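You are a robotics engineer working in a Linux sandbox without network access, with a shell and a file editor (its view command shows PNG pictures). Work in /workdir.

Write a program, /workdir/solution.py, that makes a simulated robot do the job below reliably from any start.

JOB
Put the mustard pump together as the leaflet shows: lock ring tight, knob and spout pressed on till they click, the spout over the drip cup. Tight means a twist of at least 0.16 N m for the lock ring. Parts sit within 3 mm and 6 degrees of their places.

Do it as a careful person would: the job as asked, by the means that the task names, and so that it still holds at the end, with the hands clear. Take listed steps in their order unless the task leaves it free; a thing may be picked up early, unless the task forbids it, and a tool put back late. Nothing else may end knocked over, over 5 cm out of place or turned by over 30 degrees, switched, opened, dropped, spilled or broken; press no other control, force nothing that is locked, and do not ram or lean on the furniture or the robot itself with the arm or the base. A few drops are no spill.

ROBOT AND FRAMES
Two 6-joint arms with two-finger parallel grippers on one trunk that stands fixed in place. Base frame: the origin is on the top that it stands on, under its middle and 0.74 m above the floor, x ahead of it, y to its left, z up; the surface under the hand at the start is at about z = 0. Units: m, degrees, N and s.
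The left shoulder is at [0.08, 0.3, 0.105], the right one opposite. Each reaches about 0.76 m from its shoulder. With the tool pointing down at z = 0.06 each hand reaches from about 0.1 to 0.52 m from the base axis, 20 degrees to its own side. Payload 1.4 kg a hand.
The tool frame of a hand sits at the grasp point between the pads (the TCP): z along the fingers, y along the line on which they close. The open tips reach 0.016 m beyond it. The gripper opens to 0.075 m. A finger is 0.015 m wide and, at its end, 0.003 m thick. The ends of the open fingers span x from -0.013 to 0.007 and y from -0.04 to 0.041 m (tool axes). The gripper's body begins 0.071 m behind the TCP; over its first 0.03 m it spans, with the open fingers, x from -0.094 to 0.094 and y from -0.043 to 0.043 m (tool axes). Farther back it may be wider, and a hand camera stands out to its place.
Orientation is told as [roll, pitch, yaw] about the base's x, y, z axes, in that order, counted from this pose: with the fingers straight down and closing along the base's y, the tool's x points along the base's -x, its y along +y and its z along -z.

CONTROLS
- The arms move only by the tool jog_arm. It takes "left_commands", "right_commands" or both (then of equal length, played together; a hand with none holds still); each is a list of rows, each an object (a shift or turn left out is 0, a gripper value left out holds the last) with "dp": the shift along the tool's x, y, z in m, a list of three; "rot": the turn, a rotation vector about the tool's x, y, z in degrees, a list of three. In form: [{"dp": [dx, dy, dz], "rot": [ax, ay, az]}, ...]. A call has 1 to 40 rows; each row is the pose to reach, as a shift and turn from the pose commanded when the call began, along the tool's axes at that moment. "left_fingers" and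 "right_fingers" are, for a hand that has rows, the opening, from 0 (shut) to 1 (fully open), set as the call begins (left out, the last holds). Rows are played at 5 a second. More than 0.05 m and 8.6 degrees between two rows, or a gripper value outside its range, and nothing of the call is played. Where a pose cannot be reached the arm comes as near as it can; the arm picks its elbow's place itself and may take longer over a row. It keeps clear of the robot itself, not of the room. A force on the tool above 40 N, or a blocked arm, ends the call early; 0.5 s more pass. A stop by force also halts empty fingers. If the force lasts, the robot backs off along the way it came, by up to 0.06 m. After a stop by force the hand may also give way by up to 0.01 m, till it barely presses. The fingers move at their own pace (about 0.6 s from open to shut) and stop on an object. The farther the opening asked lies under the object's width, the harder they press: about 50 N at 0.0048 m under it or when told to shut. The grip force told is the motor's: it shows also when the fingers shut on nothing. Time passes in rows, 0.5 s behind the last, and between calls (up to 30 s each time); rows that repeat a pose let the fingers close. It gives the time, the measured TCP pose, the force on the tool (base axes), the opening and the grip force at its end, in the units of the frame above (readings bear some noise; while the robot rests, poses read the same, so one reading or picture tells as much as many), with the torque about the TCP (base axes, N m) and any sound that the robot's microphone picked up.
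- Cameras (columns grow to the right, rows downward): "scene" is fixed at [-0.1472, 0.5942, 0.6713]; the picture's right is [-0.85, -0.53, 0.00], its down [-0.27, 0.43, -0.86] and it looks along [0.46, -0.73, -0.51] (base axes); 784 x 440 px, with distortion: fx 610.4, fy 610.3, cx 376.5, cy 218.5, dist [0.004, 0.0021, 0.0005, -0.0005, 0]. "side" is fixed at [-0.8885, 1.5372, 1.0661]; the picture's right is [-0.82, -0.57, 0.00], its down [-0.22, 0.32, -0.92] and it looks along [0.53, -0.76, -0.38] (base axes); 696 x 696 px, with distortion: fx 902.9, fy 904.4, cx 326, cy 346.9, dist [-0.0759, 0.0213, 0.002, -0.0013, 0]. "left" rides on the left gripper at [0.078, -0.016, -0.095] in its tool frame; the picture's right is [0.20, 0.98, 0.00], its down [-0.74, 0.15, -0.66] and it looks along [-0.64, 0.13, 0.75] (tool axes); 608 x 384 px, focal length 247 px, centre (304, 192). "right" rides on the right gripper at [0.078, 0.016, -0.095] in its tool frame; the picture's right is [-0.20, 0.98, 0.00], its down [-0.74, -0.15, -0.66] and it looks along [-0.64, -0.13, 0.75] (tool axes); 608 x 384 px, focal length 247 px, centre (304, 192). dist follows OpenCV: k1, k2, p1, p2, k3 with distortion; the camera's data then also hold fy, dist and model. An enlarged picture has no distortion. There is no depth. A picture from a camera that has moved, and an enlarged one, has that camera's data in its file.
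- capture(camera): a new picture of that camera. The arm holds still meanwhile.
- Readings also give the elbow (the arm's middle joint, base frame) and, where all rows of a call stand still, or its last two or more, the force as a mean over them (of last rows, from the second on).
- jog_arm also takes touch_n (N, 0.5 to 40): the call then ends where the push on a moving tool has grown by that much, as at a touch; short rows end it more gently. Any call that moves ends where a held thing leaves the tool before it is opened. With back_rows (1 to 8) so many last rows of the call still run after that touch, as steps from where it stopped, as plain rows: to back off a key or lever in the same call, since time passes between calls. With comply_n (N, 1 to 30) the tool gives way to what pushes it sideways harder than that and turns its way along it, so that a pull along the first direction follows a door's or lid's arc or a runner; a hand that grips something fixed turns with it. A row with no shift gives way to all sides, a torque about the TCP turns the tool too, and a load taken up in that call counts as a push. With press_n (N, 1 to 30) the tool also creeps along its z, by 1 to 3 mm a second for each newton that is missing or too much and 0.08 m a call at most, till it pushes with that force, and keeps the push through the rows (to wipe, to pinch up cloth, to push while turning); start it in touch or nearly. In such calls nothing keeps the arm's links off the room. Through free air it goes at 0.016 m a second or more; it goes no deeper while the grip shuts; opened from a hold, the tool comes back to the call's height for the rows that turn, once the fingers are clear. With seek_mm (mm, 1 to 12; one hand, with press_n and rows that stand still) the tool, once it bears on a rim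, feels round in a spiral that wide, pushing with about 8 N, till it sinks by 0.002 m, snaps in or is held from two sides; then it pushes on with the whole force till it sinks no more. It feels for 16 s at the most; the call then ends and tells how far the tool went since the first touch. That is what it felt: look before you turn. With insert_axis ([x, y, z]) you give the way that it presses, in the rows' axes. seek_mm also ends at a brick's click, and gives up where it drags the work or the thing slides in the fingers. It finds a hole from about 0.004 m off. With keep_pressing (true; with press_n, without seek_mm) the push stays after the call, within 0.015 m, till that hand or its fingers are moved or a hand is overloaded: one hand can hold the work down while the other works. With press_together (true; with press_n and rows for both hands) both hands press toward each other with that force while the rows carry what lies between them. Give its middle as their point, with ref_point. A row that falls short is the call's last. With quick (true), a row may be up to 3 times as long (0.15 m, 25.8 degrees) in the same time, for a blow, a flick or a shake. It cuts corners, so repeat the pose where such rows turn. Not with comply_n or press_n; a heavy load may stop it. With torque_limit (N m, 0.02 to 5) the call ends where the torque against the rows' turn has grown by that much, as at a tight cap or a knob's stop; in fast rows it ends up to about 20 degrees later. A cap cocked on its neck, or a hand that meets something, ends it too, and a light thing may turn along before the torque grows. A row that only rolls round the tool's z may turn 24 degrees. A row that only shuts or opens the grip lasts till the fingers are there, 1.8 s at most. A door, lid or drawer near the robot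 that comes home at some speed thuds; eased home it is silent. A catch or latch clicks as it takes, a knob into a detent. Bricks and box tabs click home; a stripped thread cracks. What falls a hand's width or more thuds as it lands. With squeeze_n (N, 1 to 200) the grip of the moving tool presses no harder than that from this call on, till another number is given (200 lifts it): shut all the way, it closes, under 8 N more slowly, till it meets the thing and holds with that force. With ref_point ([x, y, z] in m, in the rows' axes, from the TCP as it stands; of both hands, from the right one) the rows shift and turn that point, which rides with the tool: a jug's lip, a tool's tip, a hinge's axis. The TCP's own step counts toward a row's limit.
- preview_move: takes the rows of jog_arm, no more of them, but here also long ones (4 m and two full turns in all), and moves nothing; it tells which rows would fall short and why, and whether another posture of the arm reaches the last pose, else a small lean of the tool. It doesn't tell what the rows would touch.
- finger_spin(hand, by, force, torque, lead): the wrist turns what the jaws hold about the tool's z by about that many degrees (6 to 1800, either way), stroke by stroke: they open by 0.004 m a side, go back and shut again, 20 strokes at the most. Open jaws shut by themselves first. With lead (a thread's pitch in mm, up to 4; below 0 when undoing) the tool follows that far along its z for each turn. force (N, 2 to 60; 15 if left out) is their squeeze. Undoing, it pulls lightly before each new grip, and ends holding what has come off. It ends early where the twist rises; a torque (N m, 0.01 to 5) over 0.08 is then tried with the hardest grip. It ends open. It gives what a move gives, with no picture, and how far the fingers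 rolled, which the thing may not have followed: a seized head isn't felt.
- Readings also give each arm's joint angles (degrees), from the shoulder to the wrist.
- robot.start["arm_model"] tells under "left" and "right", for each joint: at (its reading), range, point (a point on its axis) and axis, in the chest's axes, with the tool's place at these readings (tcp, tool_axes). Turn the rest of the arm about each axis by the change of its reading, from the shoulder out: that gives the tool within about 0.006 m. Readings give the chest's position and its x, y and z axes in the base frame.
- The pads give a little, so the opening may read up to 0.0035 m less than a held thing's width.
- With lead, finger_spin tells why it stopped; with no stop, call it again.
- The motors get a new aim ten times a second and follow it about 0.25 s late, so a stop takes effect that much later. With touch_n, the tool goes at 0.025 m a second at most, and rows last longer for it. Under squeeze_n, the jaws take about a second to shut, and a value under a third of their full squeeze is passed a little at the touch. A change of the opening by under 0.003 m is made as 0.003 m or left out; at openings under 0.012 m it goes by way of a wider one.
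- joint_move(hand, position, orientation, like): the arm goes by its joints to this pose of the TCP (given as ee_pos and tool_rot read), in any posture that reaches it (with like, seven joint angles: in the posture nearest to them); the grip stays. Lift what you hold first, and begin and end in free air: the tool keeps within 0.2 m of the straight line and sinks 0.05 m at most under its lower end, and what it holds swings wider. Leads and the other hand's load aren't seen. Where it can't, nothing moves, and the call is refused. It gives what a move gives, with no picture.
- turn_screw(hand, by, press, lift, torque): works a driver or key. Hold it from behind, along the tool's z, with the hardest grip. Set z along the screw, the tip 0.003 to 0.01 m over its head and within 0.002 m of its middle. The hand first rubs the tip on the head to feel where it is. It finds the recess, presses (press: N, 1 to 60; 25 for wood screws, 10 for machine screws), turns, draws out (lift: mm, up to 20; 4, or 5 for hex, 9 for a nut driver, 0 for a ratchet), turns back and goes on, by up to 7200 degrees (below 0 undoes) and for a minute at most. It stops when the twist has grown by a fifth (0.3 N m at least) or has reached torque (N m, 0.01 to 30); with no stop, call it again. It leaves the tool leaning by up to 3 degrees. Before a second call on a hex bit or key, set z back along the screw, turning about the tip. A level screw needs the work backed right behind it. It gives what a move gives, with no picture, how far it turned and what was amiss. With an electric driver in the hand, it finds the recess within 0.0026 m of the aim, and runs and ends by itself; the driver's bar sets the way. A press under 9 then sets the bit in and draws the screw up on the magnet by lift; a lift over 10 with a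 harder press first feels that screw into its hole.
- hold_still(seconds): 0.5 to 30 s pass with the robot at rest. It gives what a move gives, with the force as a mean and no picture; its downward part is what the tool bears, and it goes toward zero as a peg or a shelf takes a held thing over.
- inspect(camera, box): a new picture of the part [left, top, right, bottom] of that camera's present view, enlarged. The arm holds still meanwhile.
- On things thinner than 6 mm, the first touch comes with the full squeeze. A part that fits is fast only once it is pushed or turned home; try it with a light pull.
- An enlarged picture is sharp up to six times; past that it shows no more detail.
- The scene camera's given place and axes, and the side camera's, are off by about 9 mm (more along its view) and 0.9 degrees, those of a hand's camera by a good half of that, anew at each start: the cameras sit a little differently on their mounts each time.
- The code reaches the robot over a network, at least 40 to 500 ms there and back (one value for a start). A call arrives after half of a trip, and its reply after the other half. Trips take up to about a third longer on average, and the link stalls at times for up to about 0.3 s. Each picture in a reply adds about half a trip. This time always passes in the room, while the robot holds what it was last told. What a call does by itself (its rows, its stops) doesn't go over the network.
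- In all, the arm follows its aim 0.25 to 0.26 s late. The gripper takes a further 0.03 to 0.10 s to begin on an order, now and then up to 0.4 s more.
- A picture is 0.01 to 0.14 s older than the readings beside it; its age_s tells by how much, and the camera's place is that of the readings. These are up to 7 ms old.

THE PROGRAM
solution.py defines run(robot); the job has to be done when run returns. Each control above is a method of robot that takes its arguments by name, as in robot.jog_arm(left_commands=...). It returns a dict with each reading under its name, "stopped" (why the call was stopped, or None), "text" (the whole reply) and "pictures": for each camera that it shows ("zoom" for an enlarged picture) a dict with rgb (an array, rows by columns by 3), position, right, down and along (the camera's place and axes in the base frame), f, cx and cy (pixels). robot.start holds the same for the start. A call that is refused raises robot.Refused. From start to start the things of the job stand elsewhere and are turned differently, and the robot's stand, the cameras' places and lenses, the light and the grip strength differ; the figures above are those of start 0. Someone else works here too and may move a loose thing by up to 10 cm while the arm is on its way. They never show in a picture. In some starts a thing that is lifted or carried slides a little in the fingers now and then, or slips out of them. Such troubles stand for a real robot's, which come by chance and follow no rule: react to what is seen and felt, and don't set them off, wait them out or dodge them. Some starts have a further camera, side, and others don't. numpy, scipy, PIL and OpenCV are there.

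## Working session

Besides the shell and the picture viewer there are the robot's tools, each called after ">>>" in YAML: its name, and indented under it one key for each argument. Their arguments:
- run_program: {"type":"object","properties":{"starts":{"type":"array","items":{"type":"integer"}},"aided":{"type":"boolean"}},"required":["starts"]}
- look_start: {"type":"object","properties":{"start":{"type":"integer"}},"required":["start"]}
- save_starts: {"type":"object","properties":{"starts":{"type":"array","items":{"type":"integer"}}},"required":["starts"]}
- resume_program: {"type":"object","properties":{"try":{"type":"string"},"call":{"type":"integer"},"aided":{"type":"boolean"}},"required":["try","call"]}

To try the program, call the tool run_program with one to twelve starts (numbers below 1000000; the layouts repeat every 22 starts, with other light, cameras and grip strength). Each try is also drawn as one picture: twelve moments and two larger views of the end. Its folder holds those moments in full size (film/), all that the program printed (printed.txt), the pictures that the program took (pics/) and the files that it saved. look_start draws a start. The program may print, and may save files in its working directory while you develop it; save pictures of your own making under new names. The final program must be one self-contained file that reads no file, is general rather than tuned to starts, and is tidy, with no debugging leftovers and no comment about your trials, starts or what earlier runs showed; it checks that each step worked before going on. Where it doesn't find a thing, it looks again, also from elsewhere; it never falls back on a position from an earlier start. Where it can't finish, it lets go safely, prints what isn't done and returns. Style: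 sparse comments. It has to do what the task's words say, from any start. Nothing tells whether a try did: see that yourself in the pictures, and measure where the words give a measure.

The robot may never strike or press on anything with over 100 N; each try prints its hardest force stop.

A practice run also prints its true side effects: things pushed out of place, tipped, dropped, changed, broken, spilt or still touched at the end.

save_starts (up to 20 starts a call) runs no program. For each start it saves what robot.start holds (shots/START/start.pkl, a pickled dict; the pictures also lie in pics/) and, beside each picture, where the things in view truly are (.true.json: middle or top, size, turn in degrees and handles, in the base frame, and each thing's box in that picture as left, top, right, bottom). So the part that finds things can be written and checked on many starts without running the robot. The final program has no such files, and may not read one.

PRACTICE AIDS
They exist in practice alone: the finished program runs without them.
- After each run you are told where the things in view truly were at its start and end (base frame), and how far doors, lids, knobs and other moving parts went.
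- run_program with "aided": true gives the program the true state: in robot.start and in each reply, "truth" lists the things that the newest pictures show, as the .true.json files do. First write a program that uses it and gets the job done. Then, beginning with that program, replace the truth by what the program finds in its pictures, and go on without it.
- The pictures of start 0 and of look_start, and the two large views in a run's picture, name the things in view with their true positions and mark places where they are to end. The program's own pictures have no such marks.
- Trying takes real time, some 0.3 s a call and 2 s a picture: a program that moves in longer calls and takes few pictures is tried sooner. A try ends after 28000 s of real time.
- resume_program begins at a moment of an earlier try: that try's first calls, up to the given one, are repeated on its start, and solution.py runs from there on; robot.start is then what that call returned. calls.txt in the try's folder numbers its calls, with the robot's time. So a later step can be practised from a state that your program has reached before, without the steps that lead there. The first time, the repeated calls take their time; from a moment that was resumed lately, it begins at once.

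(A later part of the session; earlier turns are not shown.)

View /workdir/tmp/m.jpg

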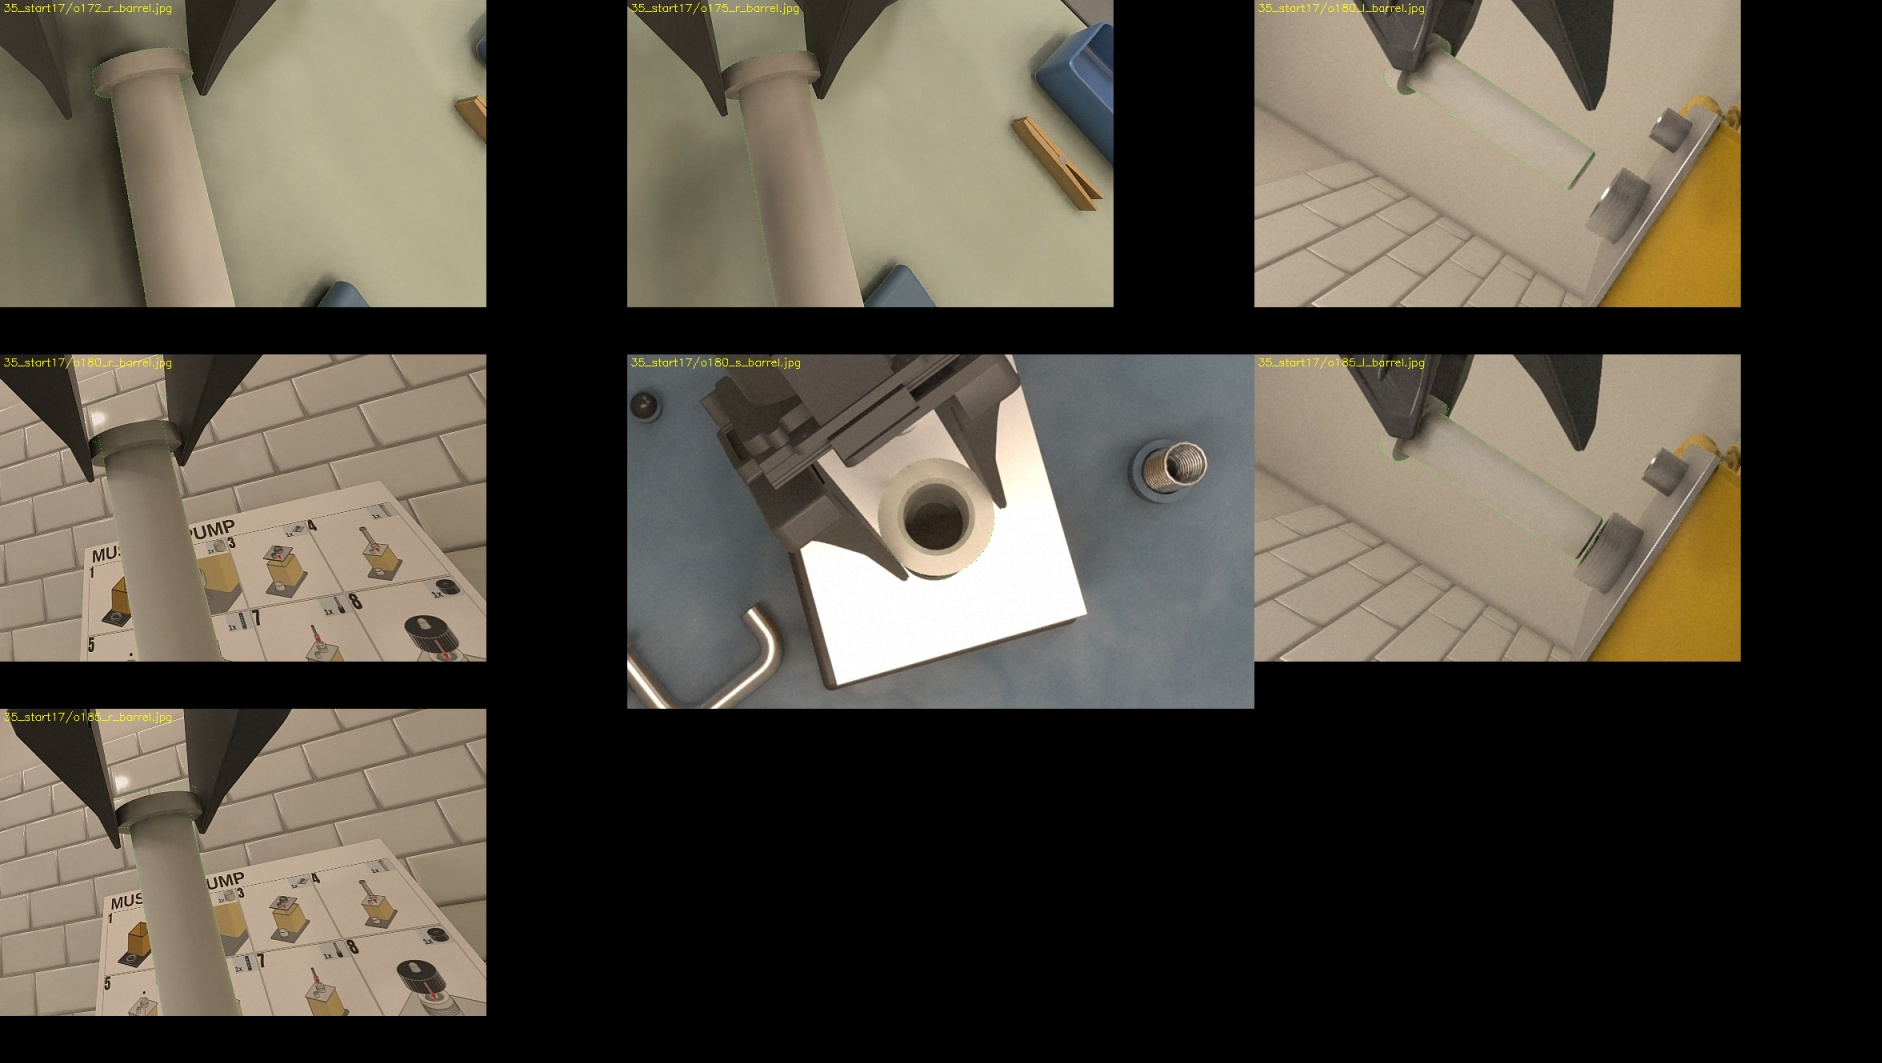

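```bash
cd /workdir; wc -l src/*.py; cat src/a_geom.py src/b_parts.py src/c_arm.py src/d_hand.py
```

```text
   321 src/a_geom.py
   125 src/b_parts.py
    50 src/c_arm.py
    70 src/d_hand.py
   182 src/e_see.py
    82 src/f_belief.py
   240 src/g_motion.py
   304 src/h_room.py
   253 src/i_find.py
   214 src/j_plan.py
   385 src/k_job.py
  2226 total
"""Puts the mustard pump together: cup, lid, barrel, ball, spring, plunger, lock ring, knob, spout.

The cameras and the arms' joints are calibrated on the drying board and the well. The parts are
found by colour and fitted by their outlines. Grips and paths are planned against a model of the room.
"""
from collections import Counter
from contextlib import suppress
from functools import cache

import cv2
import numpy as np
from scipy.ndimage import gaussian_filter, gaussian_filter1d, maximum_filter
from scipy.spatial import ConvexHull
from scipy.spatial.distance import cdist
from scipy.spatial.transform import Rotation

MM = 1e-3
DEG = np.pi / 180
EX, EY, EZ = np.eye(3)


class Failed(Exception):
    """A step did not work."""


class Stopped(Failed):
    """The robot ended a move early."""


class Shifted(Failed):
    """The well is not where it was."""


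class Lost(Failed):
    """A part can't be found."""


class NoWay(Failed):
    """An arm has no free way; nothing has moved."""


# ---------------------------------------------------------------- poses

def unit(v):
    return v / (np.linalg.norm(v, axis=-1, keepdims=True) + 1e-12)


def length(v):
    return np.linalg.norm(v, axis=-1)


def pose(R=np.eye(3), p=(0, 0, 0)):
    R, p = np.asarray(R), np.asarray(p)
    T = np.zeros(np.broadcast_shapes(R.shape[:-2], p.shape[:-1]) + (4, 4))
    T[..., :3, :3], T[..., :3, 3], T[..., 3, 3] = R, p, 1
    return T


def shift(p):
    return pose(p=p)


def turn(axis, angle):
    K = np.cross(np.eye(3), np.asarray(axis, float))
    a = np.asarray(angle, float)[..., None, None]
    return pose(np.eye(3) + np.sin(a) * K + (1 - np.cos(a)) * K @ K)


def inv(T):
    R = np.swapaxes(T[..., :3, :3], -1, -2)
    return pose(R, -(R @ T[..., :3, 3:])[..., 0])


def apply(T, X):
    return X @ np.swapaxes(T[..., :3, :3], -1, -2) + T[..., None, :3, 3]


def twist(v):
    v = np.array(v, float)
    return pose(Rotation.from_rotvec(v[..., 3:].reshape(-1, 3)).as_matrix().reshape(v.shape[:-1] + (3, 3)), v[..., :3])


def untwist(T):
    rotation = Rotation.from_matrix(T[..., :3, :3].reshape(-1, 3, 3)).as_rotvec()
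    return np.concatenate([T[..., :3, 3], rotation.reshape(T.shape[:-2] + (3,))], -1)


def raised(T, height):
    return shift(np.multiply.outer(height, EZ)) @ T


def drawn_back(T, distance):
    return T @ shift(-np.multiply.outer(distance, EZ))


def about(point, T):
    return shift(point) @ T @ shift(-np.asarray(point))


def swing(a, b):
    """The least rotation that takes direction a to direction b."""
    axis = np.cross(a, b)
    return turn(unit(axis) if length(axis) > 1e-9 else EX, np.arctan2(length(axis), a @ b))


def lean(T):
    return np.arccos(np.clip(T[..., 2, 2], -1, 1))


def heading(T):
    return np.arctan2(T[..., 1, 0] - T[..., 0, 1], T[..., 0, 0] + T[..., 1, 1])


def wrap(a):
    return (a + np.pi) % (2 * np.pi) - np.pi


def spread(mm, deg, frame=np.eye(4), pivot=(0, 0, 0)):
    """Covariance of a pose in its own axes, from deviations along the axes in which it is `frame`.

    The turns are about pivot, a point in its own axes."""
    s = np.r_[np.ones(3) * mm * MM, np.ones(3) * deg * DEG]
    A = np.kron(np.eye(2), frame[:3, :3].T)
    A[:3, 3:] = np.cross(np.eye(3), np.array(pivot, float)) @ A[3:, 3:]
    return A @ np.diag(s ** 2) @ A.T


# ---------------------------------------------------------------- shapes

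class Shape:
    """A rigid thing made of tubes and convex blocks, with its edges. Sizes are given in mm."""

    def __init__(self, opaque=True):
        self.tubes, self.blocks, self.rims, self.corners, self.opaque = [], [], [], [], opaque

    def rim(self, stuff, centre, tangent, radius, middle, half_arc, crease):
        """Samples of a rounded edge whose normals lie within half_arc of middle."""
        one = np.ones((len(centre), 1))
        self.rims.append(np.hstack([centre, tangent * one, middle * one,
                                    one * [radius, np.cos(half_arc), crease, STUFFS.index(stuff)]]))

    def ridge(self, stuff, r, z, first, last, crease=False, bevel=0.1, T=np.eye(4)):
        """A circular edge whose normals rise from first to last degrees."""
        a, rise = np.linspace(0, 2 * np.pi, int(np.clip(3 * r, 24, 64)), endpoint=False), (first + last) / 2 * DEG
        out, along = np.c_[np.cos(a), np.sin(a), 0 * a], np.c_[-np.sin(a), np.cos(a), 0 * a]
        self.rim(stuff, apply(T, (out * r + EZ * z) * MM), along @ T[:3, :3].T, bevel * MM,
                 (out * np.cos(rise) + EZ * np.sin(rise)) @ T[:3, :3].T, abs(last - first) / 2 * DEG, crease)
        return self

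    def tube(self, stuff, r, z0, z1, bore=0, at=(0, 0, 0), axis=EZ, bevel=(0.1, 0.1), creases="", ends="bt", sides=True):
        T = shift(np.array(at) * MM) @ swing(EZ, unit(np.array(axis, float)))
        r, z0, z1, bore, low, high = np.array([r, z0, z1, bore, *bevel]) * MM
        self.tubes.append((inv(T), r, z0, z1, bore, max(low, high), stuff))
        self.corners.append(apply(T, np.array([[x, y, z] for x in (-r, r) for y in (-r, r) for z in (z0, z1)])))
        for end, z, up, b in (("b", z0, -1, low), ("t", z1, 1, high)):
            if end in ends:
                self.ridge(stuff, (r - b) / MM, (z - up * b) / MM, 0, 90 * up, end in creases, b / MM, T)
                if bore:
                    self.ridge(stuff, bore / MM + 0.1, z / MM - 0.1 * up, 90 * up, 180 * up, end.upper() in creases, 0.1, T)
        R = T[:3, :3]
        n = int((z1 - z0 - low - high) / (2 * MM) + 0.5)
        if n > 0 and sides:
            z = np.linspace(z0 + low, z1 - high, 2 * n + 1)[1::2]
            self.rim(stuff, apply(T, np.outer(z, EZ)), R[:, 2], r, R[:, 0], np.pi, False)
        return self

    def ball(self, stuff, r, at):
        k = np.arange(50) + 0.5
        tangents = unit(np.c_[np.cos(2.4 * k), np.sin(2.4 * k), np.tan(np.arcsin(k / 50))])
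        self.rim(stuff, np.tile(np.array(at) * MM, (50, 1)), tangents, r * MM, EZ, np.pi, False)
        return self.tube(stuff, r, -r, r, at=at, bevel=(r, r), ends="")

    def wire(self, stuff, points, r=0.01, outward=EZ, half_arc=np.pi):
        points = np.array(points, float) * MM
        self.rim(stuff, (points[1:] + points[:-1]) / 2, unit(np.diff(points, axis=0)), r * MM, outward, half_arc, False)
        self.corners.append(points)
        return self

    def block(self, stuff, points):
        points = np.array(points, float) * MM
        planes = np.unique(ConvexHull(points).equations.round(7), axis=0)
        self.blocks.append((planes, 0.0, stuff))
        self.corners.append(points)
        return self

    def box(self, stuff, lo, hi, bevel=0.4, upright=None, creases=False, step=3, edges=True, solid=True):
        """upright is the radius of the four standing edges, where it differs from bevel."""
        lo, hi, b = np.array(lo) * MM, np.array(hi) * MM, bevel * MM
        u = b if upright is None else upright * MM
        if solid:
            self.blocks.append((np.vstack([np.c_[np.eye(3), -hi], np.c_[-np.eye(3), lo]]), max(b, u), stuff))
            self.corners.append(np.array([lo, hi]))
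        for k in range(3 if edges else 0):
            rho, gap = (u, b) if k == 2 else (b, u)
            n = max(int((hi[k] - lo[k] - 2 * gap) / (step * MM)), 1)
            for si in (-1, 1):
                for sj in (-1, 1):
                    side = np.insert([si, sj], k, 0)
                    c = np.tile((lo + hi) / 2 + side * ((hi - lo) / 2 - rho), (n, 1))
                    c[:, k] = np.linspace(lo[k] + gap, hi[k] - gap, 2 * n + 1)[1::2]
                    self.rim(stuff, c, np.eye(3)[k], rho, unit(side), np.pi / 4, creases)
        return self

    def done(self):
        corners = np.vstack(self.corners)
        self.lo, self.hi = corners.min(0), corners.max(0)
        self.centre, self.radius = (self.lo + self.hi) / 2, length(self.hi - self.lo) / 2
        self.edges = np.vstack(self.rims) if self.rims else np.zeros((0, 13))
        return self

    def distances(self, X, hollow=True):
        for T, r, z0, z1, bore, bevel, stuff in self.tubes:
            Y = X @ T[:3, :3].T + T[:3, 3]
            rho = np.hypot(Y[..., 0], Y[..., 1])
            a = np.maximum(rho - r, bore - rho) if bore and hollow else rho - r
            b = np.maximum(z0 - Y[..., 2], Y[..., 2] - z1)
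            yield stuff, np.hypot(np.maximum(a, 0), np.maximum(b, 0)) + np.minimum(np.maximum(a, b), 0)
        for planes, bevel, stuff in self.blocks:
            d = X @ planes[:, :3].T + planes[:, 3]
            yield stuff, (length(np.maximum(d, 0)) + np.minimum(d.max(-1), 0) if bevel else d.max(-1))

    def distance(self, X, hollow=True):
        return np.min([d for stuff, d in self.distances(X, hollow)], axis=0)

    def skin(self, count):
        """Points of the surface: the outermost in many directions, and others spread between them."""
        rng = np.random.default_rng(0)
        X = rng.uniform(self.lo - MM, self.hi + MM, (40000, 3))
        X = X[np.abs(self.distance(X, False)) < 0.3 * MM]
        chosen = list(np.unique((X / (self.hi - self.lo) @ rng.normal(size=(3, count * 2 // 3))).argmax(0)))
        while len(chosen) < count:
            chosen.append(cdist(X, X[chosen]).min(1).argmax())
        return X[rng.permutation(chosen)]

    def hides(self, X, eye, grow=0.0):
        """Whether the shape lies between each point of X and the eye."""
        hidden = np.zeros(len(X), bool)
        ray = eye - X
        t = np.clip(((self.centre - X) * ray).sum(1) / (ray * ray).sum(1), 0, 1)
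        near = length(X + t[:, None] * ray - self.centre) < self.radius + grow
        if not (near.any() and self.opaque):
            return hidden
        X, ray = X[near], ray[near]
        hit = np.zeros(len(X), bool)
        for planes, bevel, stuff in self.blocks:
            d = planes[:, :3] @ X.T + planes[:, 3:] + 0.3 * bevel + 0.2 * MM - grow
            rate = planes[:, :3] @ ray.T + 1e-12
            t = -d / rate
            hit |= np.where(rate < 0, t, 0).max(0).clip(0) < np.where(rate > 0, t, 1).min(0).clip(None, 1)
        for T, r, z0, z1, bore, bevel, stuff in self.tubes:
            Y, v, m = apply(T, X), ray @ T[:3, :3].T + 1e-12, 0.3 * bevel + 0.2 * MM - grow
            ta, tb = (z0 + m - Y[:, 2]) / v[:, 2], (z1 - m - Y[:, 2]) / v[:, 2]
            vv = v[:, 0] ** 2 + v[:, 1] ** 2
            mid = -(Y[:, 0] * v[:, 0] + Y[:, 1] * v[:, 1]) / vv
            miss = Y[:, 0] ** 2 + Y[:, 1] ** 2 - mid ** 2 * vv
            half = np.sqrt(np.maximum((r - m) ** 2 - miss, 0) / vv)
            t0 = np.maximum(np.minimum(ta, tb), mid - half).clip(0)
            t1 = np.minimum(np.maximum(ta, tb), mid + half).clip(None, 1)
            inner = np.sqrt(np.maximum((bore + m) ** 2 - miss, 0) / vv) if bore else 0
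            hit |= (t0 < t1) & ((t0 < mid - inner) | (t1 > mid + inner))
        hidden[near] = hit
        return hidden

    def outline(self, eye, most=400):
        """Points of the visible outline and creases, with their outward directions and their stuff."""
        E = self.edges
        c, t, m, rho, arc = E[:, :3], E[:, 3:6], E[:, 6:9], E[:, 9:10], E[:, 10]
        v = eye - c
        v -= t * (v * t).sum(1, keepdims=True)
        s = np.minimum(rho / (length(v)[:, None] + 1e-9), 0.9)
        v = unit(v)
        side = np.cross(t, v)
        found = []
        for sign in (1, -1):
            n = sign * side * np.sqrt(1 - s * s) + v * s
            found.append(np.c_[c + rho * n, n, E[:, 12]][(n * m).sum(1) >= arc - 1e-9])
        crease = (E[:, 11] > 0) & ((m * v).sum(1) > 0.78)
        found.append(np.c_[c + rho * m, side, -np.ones(len(c))][crease])
        P = np.vstack(found)
        if len(P) > most:
            P = P[np.linspace(0, len(P) - 1, most).astype(int)]
        P = P[~self.hides(P[:, :3] + 0.3 * MM * P[:, 3:6] * (P[:, 6:] >= 0), eye)]
        return P[:, :3], P[:, 3:6], P[:, 6].astype(int)


class Cloud:
    """A thing made of balls: rows of centre and radius."""

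    def __init__(self, balls):
        self.c, self.r = balls[:, :3], balls[:, 3]
        self.lo, self.hi = (self.c - self.r[:, None]).min(0), (self.c + self.r[:, None]).max(0)

    def distance(self, X):
        return (cdist(X, self.c) - self.r).min(1)

    def hides(self, X, eye, grow=0.0):
        ray, c = X - eye, self.c - eye
        far = (ray * ray).sum(1)[:, None]
        along = ray @ c.T
        t = np.clip(along / far, 0, 1)
        return (t * t * far - 2 * t * along + (c * c).sum(1) < (self.r + grow) ** 2).any(1)


def moved(T, balls):
    X = apply(T, balls[:, :3])
    return np.concatenate([X, np.broadcast_to(balls[:, 3:], X.shape[:-1] + (1,))], -1)


def clearance(things, balls, limit=0.04):
    """For each set of balls, the least gap to the things, which are (shape, pose) pairs."""
    gap = np.full(len(balls), limit)
    middle = balls[:, ::4, :3].mean(1)
    extent = (length(balls[..., :3] - middle[:, None]) + balls[..., 3]).max(1) + limit
    beyond = lambda shape, Y: np.maximum(shape.lo - Y, Y - shape.hi).max(-1)
    for shape, T in things:
        sets = np.flatnonzero((beyond(shape, (middle - T[:3, 3]) @ T[:3, :3]) < extent) & (gap > -0.015))
        Y, r = (balls[sets, :, :3] - T[:3, 3]) @ T[:3, :3], balls[sets, :, 3]
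        near = beyond(shape, Y) - r < gap[sets, None]
        if near.any():
            np.minimum.at(gap, sets[near.nonzero()[0]], shape.distance(Y[near]) - r[near])
    return gap


# ---------------------------------------------------------------- the things

STUFFS = ["white", "black", "red", "yellow", "blue", "steel", "other"]
NECK, SOCKET = np.array([18, 0, 0]), np.array([-42, 0, 0])
PITCH, THREAD = 7.63 * MM, 3 * MM
BALL_STAND, SPRING_HOLDER, SPOUT_HOLDER = (-85, -115, 0), (15, 125, 0), (45, -170, 0)


def with_holders(s):
    for at, r, bore, top in (((-85, 125, 0), 19.8, 15.4, 37), (SPRING_HOLDER, 15.5, 11.3, 34), (BALL_STAND, 8, 0, 23.8),
                             (SPOUT_HOLDER, 11, 6.7, 27.7), ((95, -120, 0), 15.7, 11.5, 22)):
        s.tube("blue", r, 12, top, bore, at, creases="tT")
    return s.done()


def make_well():
    s = Shape().box("yellow", (-65, -55, 12), (65, 55, 130), bevel=3.5, upright=9, step=4)
    for x, y in ((1, 0), (0, 1), (-1, 0), (0, -1)):
        lip = [62.5 * x, 52.5 * y, 127.5] + np.outer(np.linspace(-1, 1, 22), [52 * y, 42 * x, 0])
        s.wire("yellow", lip, 2.5, unit(np.array([-x, -y, 1.0])), 45 * DEG)
    s.box("black", (-145, -65, 0), (75, 65, 12), bevel=5.6, step=5)
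    return s.tube("black", 26.7, 12, 18, 22, (-105, 0, 0), creases="tT").done()


def make_lid():
    s = Shape().box("steel", (-67, -57, 8), (67, 57, 12), bevel=0.3, step=4)
    s.box("steel", (-59, -49, 0), (59, 49, 8), edges=False)
    s.tube("steel", 22, 12, 34, 17, NECK, creases="t")
    return s.tube("steel", 11.7, 12, 31, 8.8, SOCKET, creases="t").done()


def make_spring():
    a = np.linspace(-1.4, 11.7, 290)
    z = np.interp(a, [-1.4, -0.4, 0, 10.7, 11.7], [1, 2, 4.7, 86.6, 88.7])
    s = Shape(opaque=False).wire("steel", np.c_[9.6 * np.cos(2 * np.pi * a), 9.6 * np.sin(2 * np.pi * a), z], 0.9)
    return s.tube("steel", 10.5, 0, 90, ends="", sides=False).done()


def make_knob():
    s = Shape().tube("red", 11, 0, 13, 6.3, ends="b", creases="bB").tube("red", 21, 16, 26, ends="")
    for r, z0, z1 in ((13, 13, 16), (16.6, 26, 28.5), (12.4, 26, 31)):
        s.tube("red", r, z0, z1, ends="", sides=False)
    s.ridge("red", 20.9, 16.1, -73, 0, True).ridge("red", 20.9, 25.9, 0, 59, True)
    return s.ridge("red", 16.8, 28.4, 54, 64).ridge("red", 12.6, 30.9, 59, 90).done()


def make_spout():
    s = Shape().tube("steel", 6.4, 0, 15, bevel=(1.5, 0.1), ends="b").tube("steel", 11, 15, 20, creases="tb")
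    bends = np.array([(0, 0, 20), (0, 0, 56), (-3.5, 0, 66), (-14, 0, 70.3), (-50, 0, 70.3), (-59.5, 0, 66.5),
                      (-63, 0, 57), (-63, 0, 43.5)])
    for a, b in zip(bends, bends[1:]):
        s.tube("steel", 6.4, 0, length(b - a), at=a, axis=b - a, ends="t" * bool(b[2] < 50), creases="t")
    return s.done()


def slab(lo, hi):
    return Shape().box("other", lo, hi, edges=False).done()


BOARD = with_holders(Shape().box("blue", (-150, -300, 0), (150, 300, 12), bevel=5.4, upright=5, step=2))
BOARD_HOLDERS, WELL = with_holders(Shape()), make_well()
CARD = Shape().box("white", (0, -210, 0), (3, 210, 300), step=6).done()
LEAFLET, LEAFLET_ANYWHERE = slab((-1, -213, -3), (150, 213, 303)), slab((-15, -270, -3), (150, 270, 320))
LEAFLET_AT = shift([0.186, 0, 0.003]) @ turn(EY, 30 * DEG)
WALL = slab((385, -1500, 0), (900, 1500, 1500))
TABLE = slab((-500, -1500, -100), (1200, 1500, 0))
UNSEARCHED = slab((70, -1000, 0), (700, 1000, 145))
OUTSKIRTS = [slab((-200, -1000, 0), (400, -490, 115)), slab((-200, 430, 0), (400, 1000, 55))]


class Hold:
    """A round stretch of a part that may be gripped. pads are the points of the finger that may bear on it.

    play is how much wider the fingers open, and final whether the part may be set in by this hold."""

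    def __init__(self, centre, width, price=0.0, axis=EZ, pads=((-2, 6), (-1, 11)), play=16, final=True):
        self.frame = shift(np.array(centre) * MM) @ swing(EZ, unit(np.array(axis, float)))
        self.width, self.price, self.final = width * MM, price, final
        self.pads = np.insert(pads, 1, 0, axis=1) * MM
        self.open, self.loose = np.minimum([width + play, width + min(play, 11)], 75) * MM


class Part:
    """A loose part, modelled as it sits in the pump, with z up from its lower end.

    seat is its place in the well's frame, where base takes it; entry is how far above that the two first meet.
    drops are the heights above the seat at which it may be let go, and rests the tilts at which it may be put down."""

    def __init__(self, name, shape, base, seat, entry, holds, drops=(0,), rests=(0,), squeeze=200, weight=0.2,
                 round=True):
        self.name, self.shape, self.base, self.seat = name, shape, base, shift(np.array(seat) * MM)
        self.entry, self.holds, self.drops, self.rests = entry * MM, holds, np.array(drops) * MM, rests
        self.squeeze, self.weight, self.round = squeeze, weight, round
        self.balls = np.pad(shape.skin(70), ((0, 0), (0, 1)))


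TIPS = ((-2, 6), (-1, 11), (-1, 13.5))
CUP = Part("drip cup", Shape().tube("white", 21, 1.2, 31.8, 17.2, creases="tT").done(), "well", (-105, 0, 12), 6,
           [Hold((0, 0, 24), 42), Hold((0, 0, 8), 42, 1)], squeeze=20)
LID = Part("lid", make_lid(), "well", (0, 0, 122), 8, [Hold(NECK + [0, 0, 27], 44)], weight=3.0, round=False)
BARREL = Part("barrel", Shape().tube("white", 15, 0, 5, bevel=(1.5, 0.1), ends="b").tube("white", 15, 5, 120, 13.7, ends="")
              .tube("white", 21, 120, 128, 13.7, creases="t").done(), LID, NECK + [0, 0, 36], 120,
              [Hold((0, 0, 124), 42), Hold((0, 0, 100), 30, 0.5), Hold((0, 0, 45), 30, 1)],
              drops=(4, 8, 12, 32, 38, 46), rests=(0, 87))
BALL = Part("ball", Shape().ball("black", 7, (0, 0, 7)).done(), BARREL, NECK + [0, 0, 42], 122,
            [Hold((0, 0, 7), 14, pads=[(-1, 13)])], drops=(124, 127), squeeze=20)
SPRING = Part("spring", make_spring(), BARREL, NECK + [0, 0, 47], 117, [Hold((0, 0, 62), 21), Hold((0, 0, 28), 21, 1)],
              drops=(55, 63, 71, 79, 105), rests=(90,), squeeze=20)
PLUNGER = Part("plunger", Shape().tube("black", 11.1, 0, 24, bevel=(1.8, 0.1), creases="t")
               .tube("steel", 6, 24, 80, bevel=(0.1, 1.6), ends="t").done(), BARREL, NECK + [0, 0, 137], 27,
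               [Hold((0, 0, 58), 12, pads=TIPS), Hold((0, 0, 12), 22.2, final=False)], drops=(4,), rests=(0, 95), weight=0.6)
RING = Part("lock ring", Shape().tube("black", 28, 0, 18, 22.4, creases="bB", ends="b")
            .tube("black", 28, 18, 23, 6.4, creases="tT", ends="t").done(), PLUNGER, NECK + [0, 0, 146], 71,
            [Hold((0, 0, 15), 56), Hold((0, 0, 6), 56, 1, final=False)], drops=(9,))
KNOB = Part("knob", make_knob(), PLUNGER, NECK + [0, 0, 205], 12,
            [Hold((0, 0, 21), 42), Hold((0, 0, 6), 22, 0.5, final=False)], rests=(0, 65))
SPOUT = Part("spout", make_spout(), LID, SOCKET + [0, 0, 139], 14,
             [Hold((0, 0, 44), 12.8, pads=TIPS), Hold((0, 0, 33), 12.8, 0.6, pads=TIPS[1:], play=11),
              Hold((-24, 0, 70.3), 12.8, 0.6, EX, TIPS[1:], 12, False), Hold((-42, 0, 70.3), 12.8, 0.3, EX, TIPS[1:], 12, False),
              Hold((-63, 0, 50), 12.8, 0.8, EZ, TIPS[1:], 12, False), Hold((0, 0, 7), 12.8, 0.8, EZ, TIPS[1:], 12, False)],
             rests=(95, -95), round=False)
PARTS = [CUP, LID, BARREL, BALL, SPRING, PLUNGER, RING, KNOB, SPOUT]
SNAPS, HIDDEN = (KNOB, SPOUT), (BALL, SPRING)


# ---------------------------------------------------------------- the arms

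SIDE = {"left": 1, "right": -1}
DOWN = pose(np.diag([-1.0, 1, -1]))
UPPER_ARM, FOREARM, ELBOW_KINK = 0.264, np.hypot(0.245, 0.06), np.arctan2(0.06, 0.245)
WRIST = np.array([-0.044, 0, -0.1662])
LIMITS = np.array([[-148, -88, 2, -88, 2, -118], [173, 118, 175, 88, 178, 118]]) * DEG


def links(hand, q):
    """The frames at the shoulder, the elbow, the two wrist joints and the tool."""
    s, q = SIDE[hand], np.moveaxis(q, -1, 0)
    shoulder = shift([0.06, 0.3 * s, 0.105]) @ turn(EZ, -s * q[0]) @ shift([0.02, 0, 0]) @ turn(EY, q[1])
    elbow = shoulder @ shift([0, 0, UPPER_ARM]) @ turn(EY, q[2] - np.pi / 2)
    pitch = elbow @ shift([0.245, 0, 0.06]) @ turn(EY, q[3] - np.pi / 2)
    yaw = pitch @ shift([0, 0, -0.074]) @ turn(EX, s * (q[4] - np.pi / 2))
    return shoulder, elbow, pitch, yaw, yaw @ turn(EZ, s * q[5]) @ DOWN @ shift(-WRIST)


def forward(hand, q):
    return links(hand, q)[-1]


def inverse(hand, T):
    """Joint angles for tool poses, and how much reach is left."""
    s = SIDE[hand]
    x, y, z = (T[..., :3, k] for k in range(3))
    W = T[..., :3, :3] @ WRIST + T[..., :3, 3] - [0.06, 0.3 * s, 0.105]
    az = np.arctan2(W[..., 1], W[..., 0])
    c, n = np.cos(az), np.sin(az)
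    tilt = np.arctan2(z[..., 0] * c + z[..., 1] * n, -z[..., 2])
    axis = np.stack([c * np.cos(tilt), n * np.cos(tilt), np.sin(tilt)], -1)
    r = np.hypot(W[..., 0], W[..., 1]) - 0.02 - 0.074 * np.sin(tilt)
    h = W[..., 2] + 0.074 * np.cos(tilt)
    d = np.hypot(r, h)
    q1 = np.arctan2(r, h) - np.arccos(np.clip((UPPER_ARM ** 2 + d * d - FOREARM ** 2) / (2 * UPPER_ARM * d), -1, 1))
    q2 = np.arccos(np.clip((d * d - UPPER_ARM ** 2 - FOREARM ** 2) / (2 * UPPER_ARM * FOREARM), -1, 1)) + ELBOW_KINK
    q4 = np.pi / 2 + s * np.arcsin(np.clip(z[..., 1] * c - z[..., 0] * n, -1, 1))
    q5 = s * np.arctan2(-(y * axis).sum(-1), -(x * axis).sum(-1))
    return np.stack([-s * az, q1, q2, np.pi - tilt - q1 - q2, q4, q5], -1), UPPER_ARM + FOREARM - d


def jacobian(hand, q, point=np.zeros(3)):
    """How a point of the tool and the tool's axes move with each joint, in base axes."""
    T = forward(hand, q + np.vstack([np.zeros(6), np.eye(6) * 1e-5]))
    X = T[:, :3, :3] @ point + T[:, :3, 3]
    w = Rotation.from_matrix(T[1:, :3, :3] @ T[0, :3, :3].T).as_rotvec()
    return np.hstack([X[1:] - X[0], w]).T / 1e-5


def finger_thickness(z):
    return np.interp(z, [-70, -48, -13, 16], [24, 21, 6.4, 2.5])


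def finger_back(z):
    return np.interp(z, [-70, -62, -52, -30, 13, 16], [-95, -95, -65, -44, -10, -7])


def make_finger(side):
    s = Shape()
    for lo, hi in ((-13, 16), (-48, -13), (-70, -48)):
        s.block("other", [(x, side * y, z) for z in (lo, hi) for x in (6.5, finger_back(z))
                          for y in (0, finger_thickness(z))])
    return s.done()


def make_open_fingers():
    """The lines of the open fingers that a hand's camera sees against the room."""
    s = Shape()
    corners = np.array([(4.7, 0, 15.8), (6.2, 1.85, 14), (6.6, 6.4, -13), (7, 20.7, -48), (-7, -0.5, 14.2), (-43.7, 1, -30)])
    for side in (1, -1):
        V = (corners + [0, 37.5, 0]) * [1, side, 1]
        for a, b, outward, n in ((1, 2, side * EY, 14), (2, 3, side * EY, 16), (4, 5, -EX, 20), (0, 1, EZ, 3),
                                 (0, 4, unit(EZ - side * EY), 5)):
            s.wire("black", np.linspace(V[a], V[b], n + 1), outward=outward, half_arc=np.pi / 2)
    return s.done()


def finger_points():
    """Points on one finger: x, y from its pad, z, and the room that each should keep."""
    out = []
    for z in (16, 12, 7, 1, -6, -14, -23, -33, -44, -55, -66):
        for x in np.linspace(6, finger_back(z), int((6 - finger_back(z)) / (6 + (16 - z) * 0.16)) + 2):
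            out += [(x, y, z, 0.3 + (16 - z) * 0.05) for y in (0, finger_thickness(z))]
    return np.array(out) * MM


FINGERS = {side: make_finger(side) for side in (1, -1)}
OPEN_FINGERS, FINGER_POINTS = make_open_fingers(), finger_points()
PALM = slab((-95, -46, -92), (7, 46, -66))
BODY_BALLS = np.array(
    [(x, y, -79, 18) for x in (-84, -58, -32, -6) for y in (-33, -11, 11, 33)]
    + [(-82, 0, -102, 22)] + [(-44, 0, z, 38) for z in (-110, -140, -170)]
    + [(x, 0, -119 + 0.1 * x, 14) for x in (0, 20, 40, 60)] + [(85, 0, -105, 24)], float) * MM
ROUGH_FINGER = np.array([(0, 1, 9, 10), (-7, 3, -6, 15), (-4, 7, -28, 15), (-27, 5, -26, 15), (-8, 10, -52, 20),
                         (-36, 10, -50, 20), (-62, 10, -62, 18)], float) * MM
BASE = Shape().box("other", (-50, -100, 0), (50, 100, 15), edges=False).tube("other", 55, 0, 140, ends="").done()
MAST = Shape().tube("other", 52, 0, 70, ends="").tube("other", 35, 0, 700, axis=(-0.3, 0, 1), ends="").done()
FIXTURES = [(TABLE, np.eye(4)), (MAST, np.eye(4)), (BASE, shift([0.06, 0.3, 0])), (BASE, shift([0.06, -0.3, 0]))]


def finger_balls(gap, fine=True):
    one = (FINGER_POINTS if fine else ROUGH_FINGER) + [0, gap / 2, 0, 0]
    return np.vstack([one, one * [1, -1, 1, 1]])


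def hand_balls(hand, gap, fine=True):
    body = BODY_BALLS.copy()
    body[-5:, 1] = -SIDE[hand] * np.linspace(0.004, 0.017, 5)
    return np.vstack([finger_balls(gap, fine), body])


def arm_balls(hand, q):
    shoulder, elbow, pitch, yaw, tool = links(hand, q)
    return np.concatenate([
        moved(shoulder, np.array([[0, 0, 0.14, 0.05], [0, 0, 0.2, 0.055], [0, 0, 0.26, 0.06]])),
        moved(elbow, np.array([[x, 0, 0.06, r] for x, r in ((0.03, 0.06), (0.09, 0.05), (0.15, 0.045), (0.2, 0.045))])),
        moved(pitch, np.array([[0, 0, 0, 0.052], [0.05, 0, -0.074, 0.045], [0.075, 0, -0.074, 0.045]]))], -2)
```

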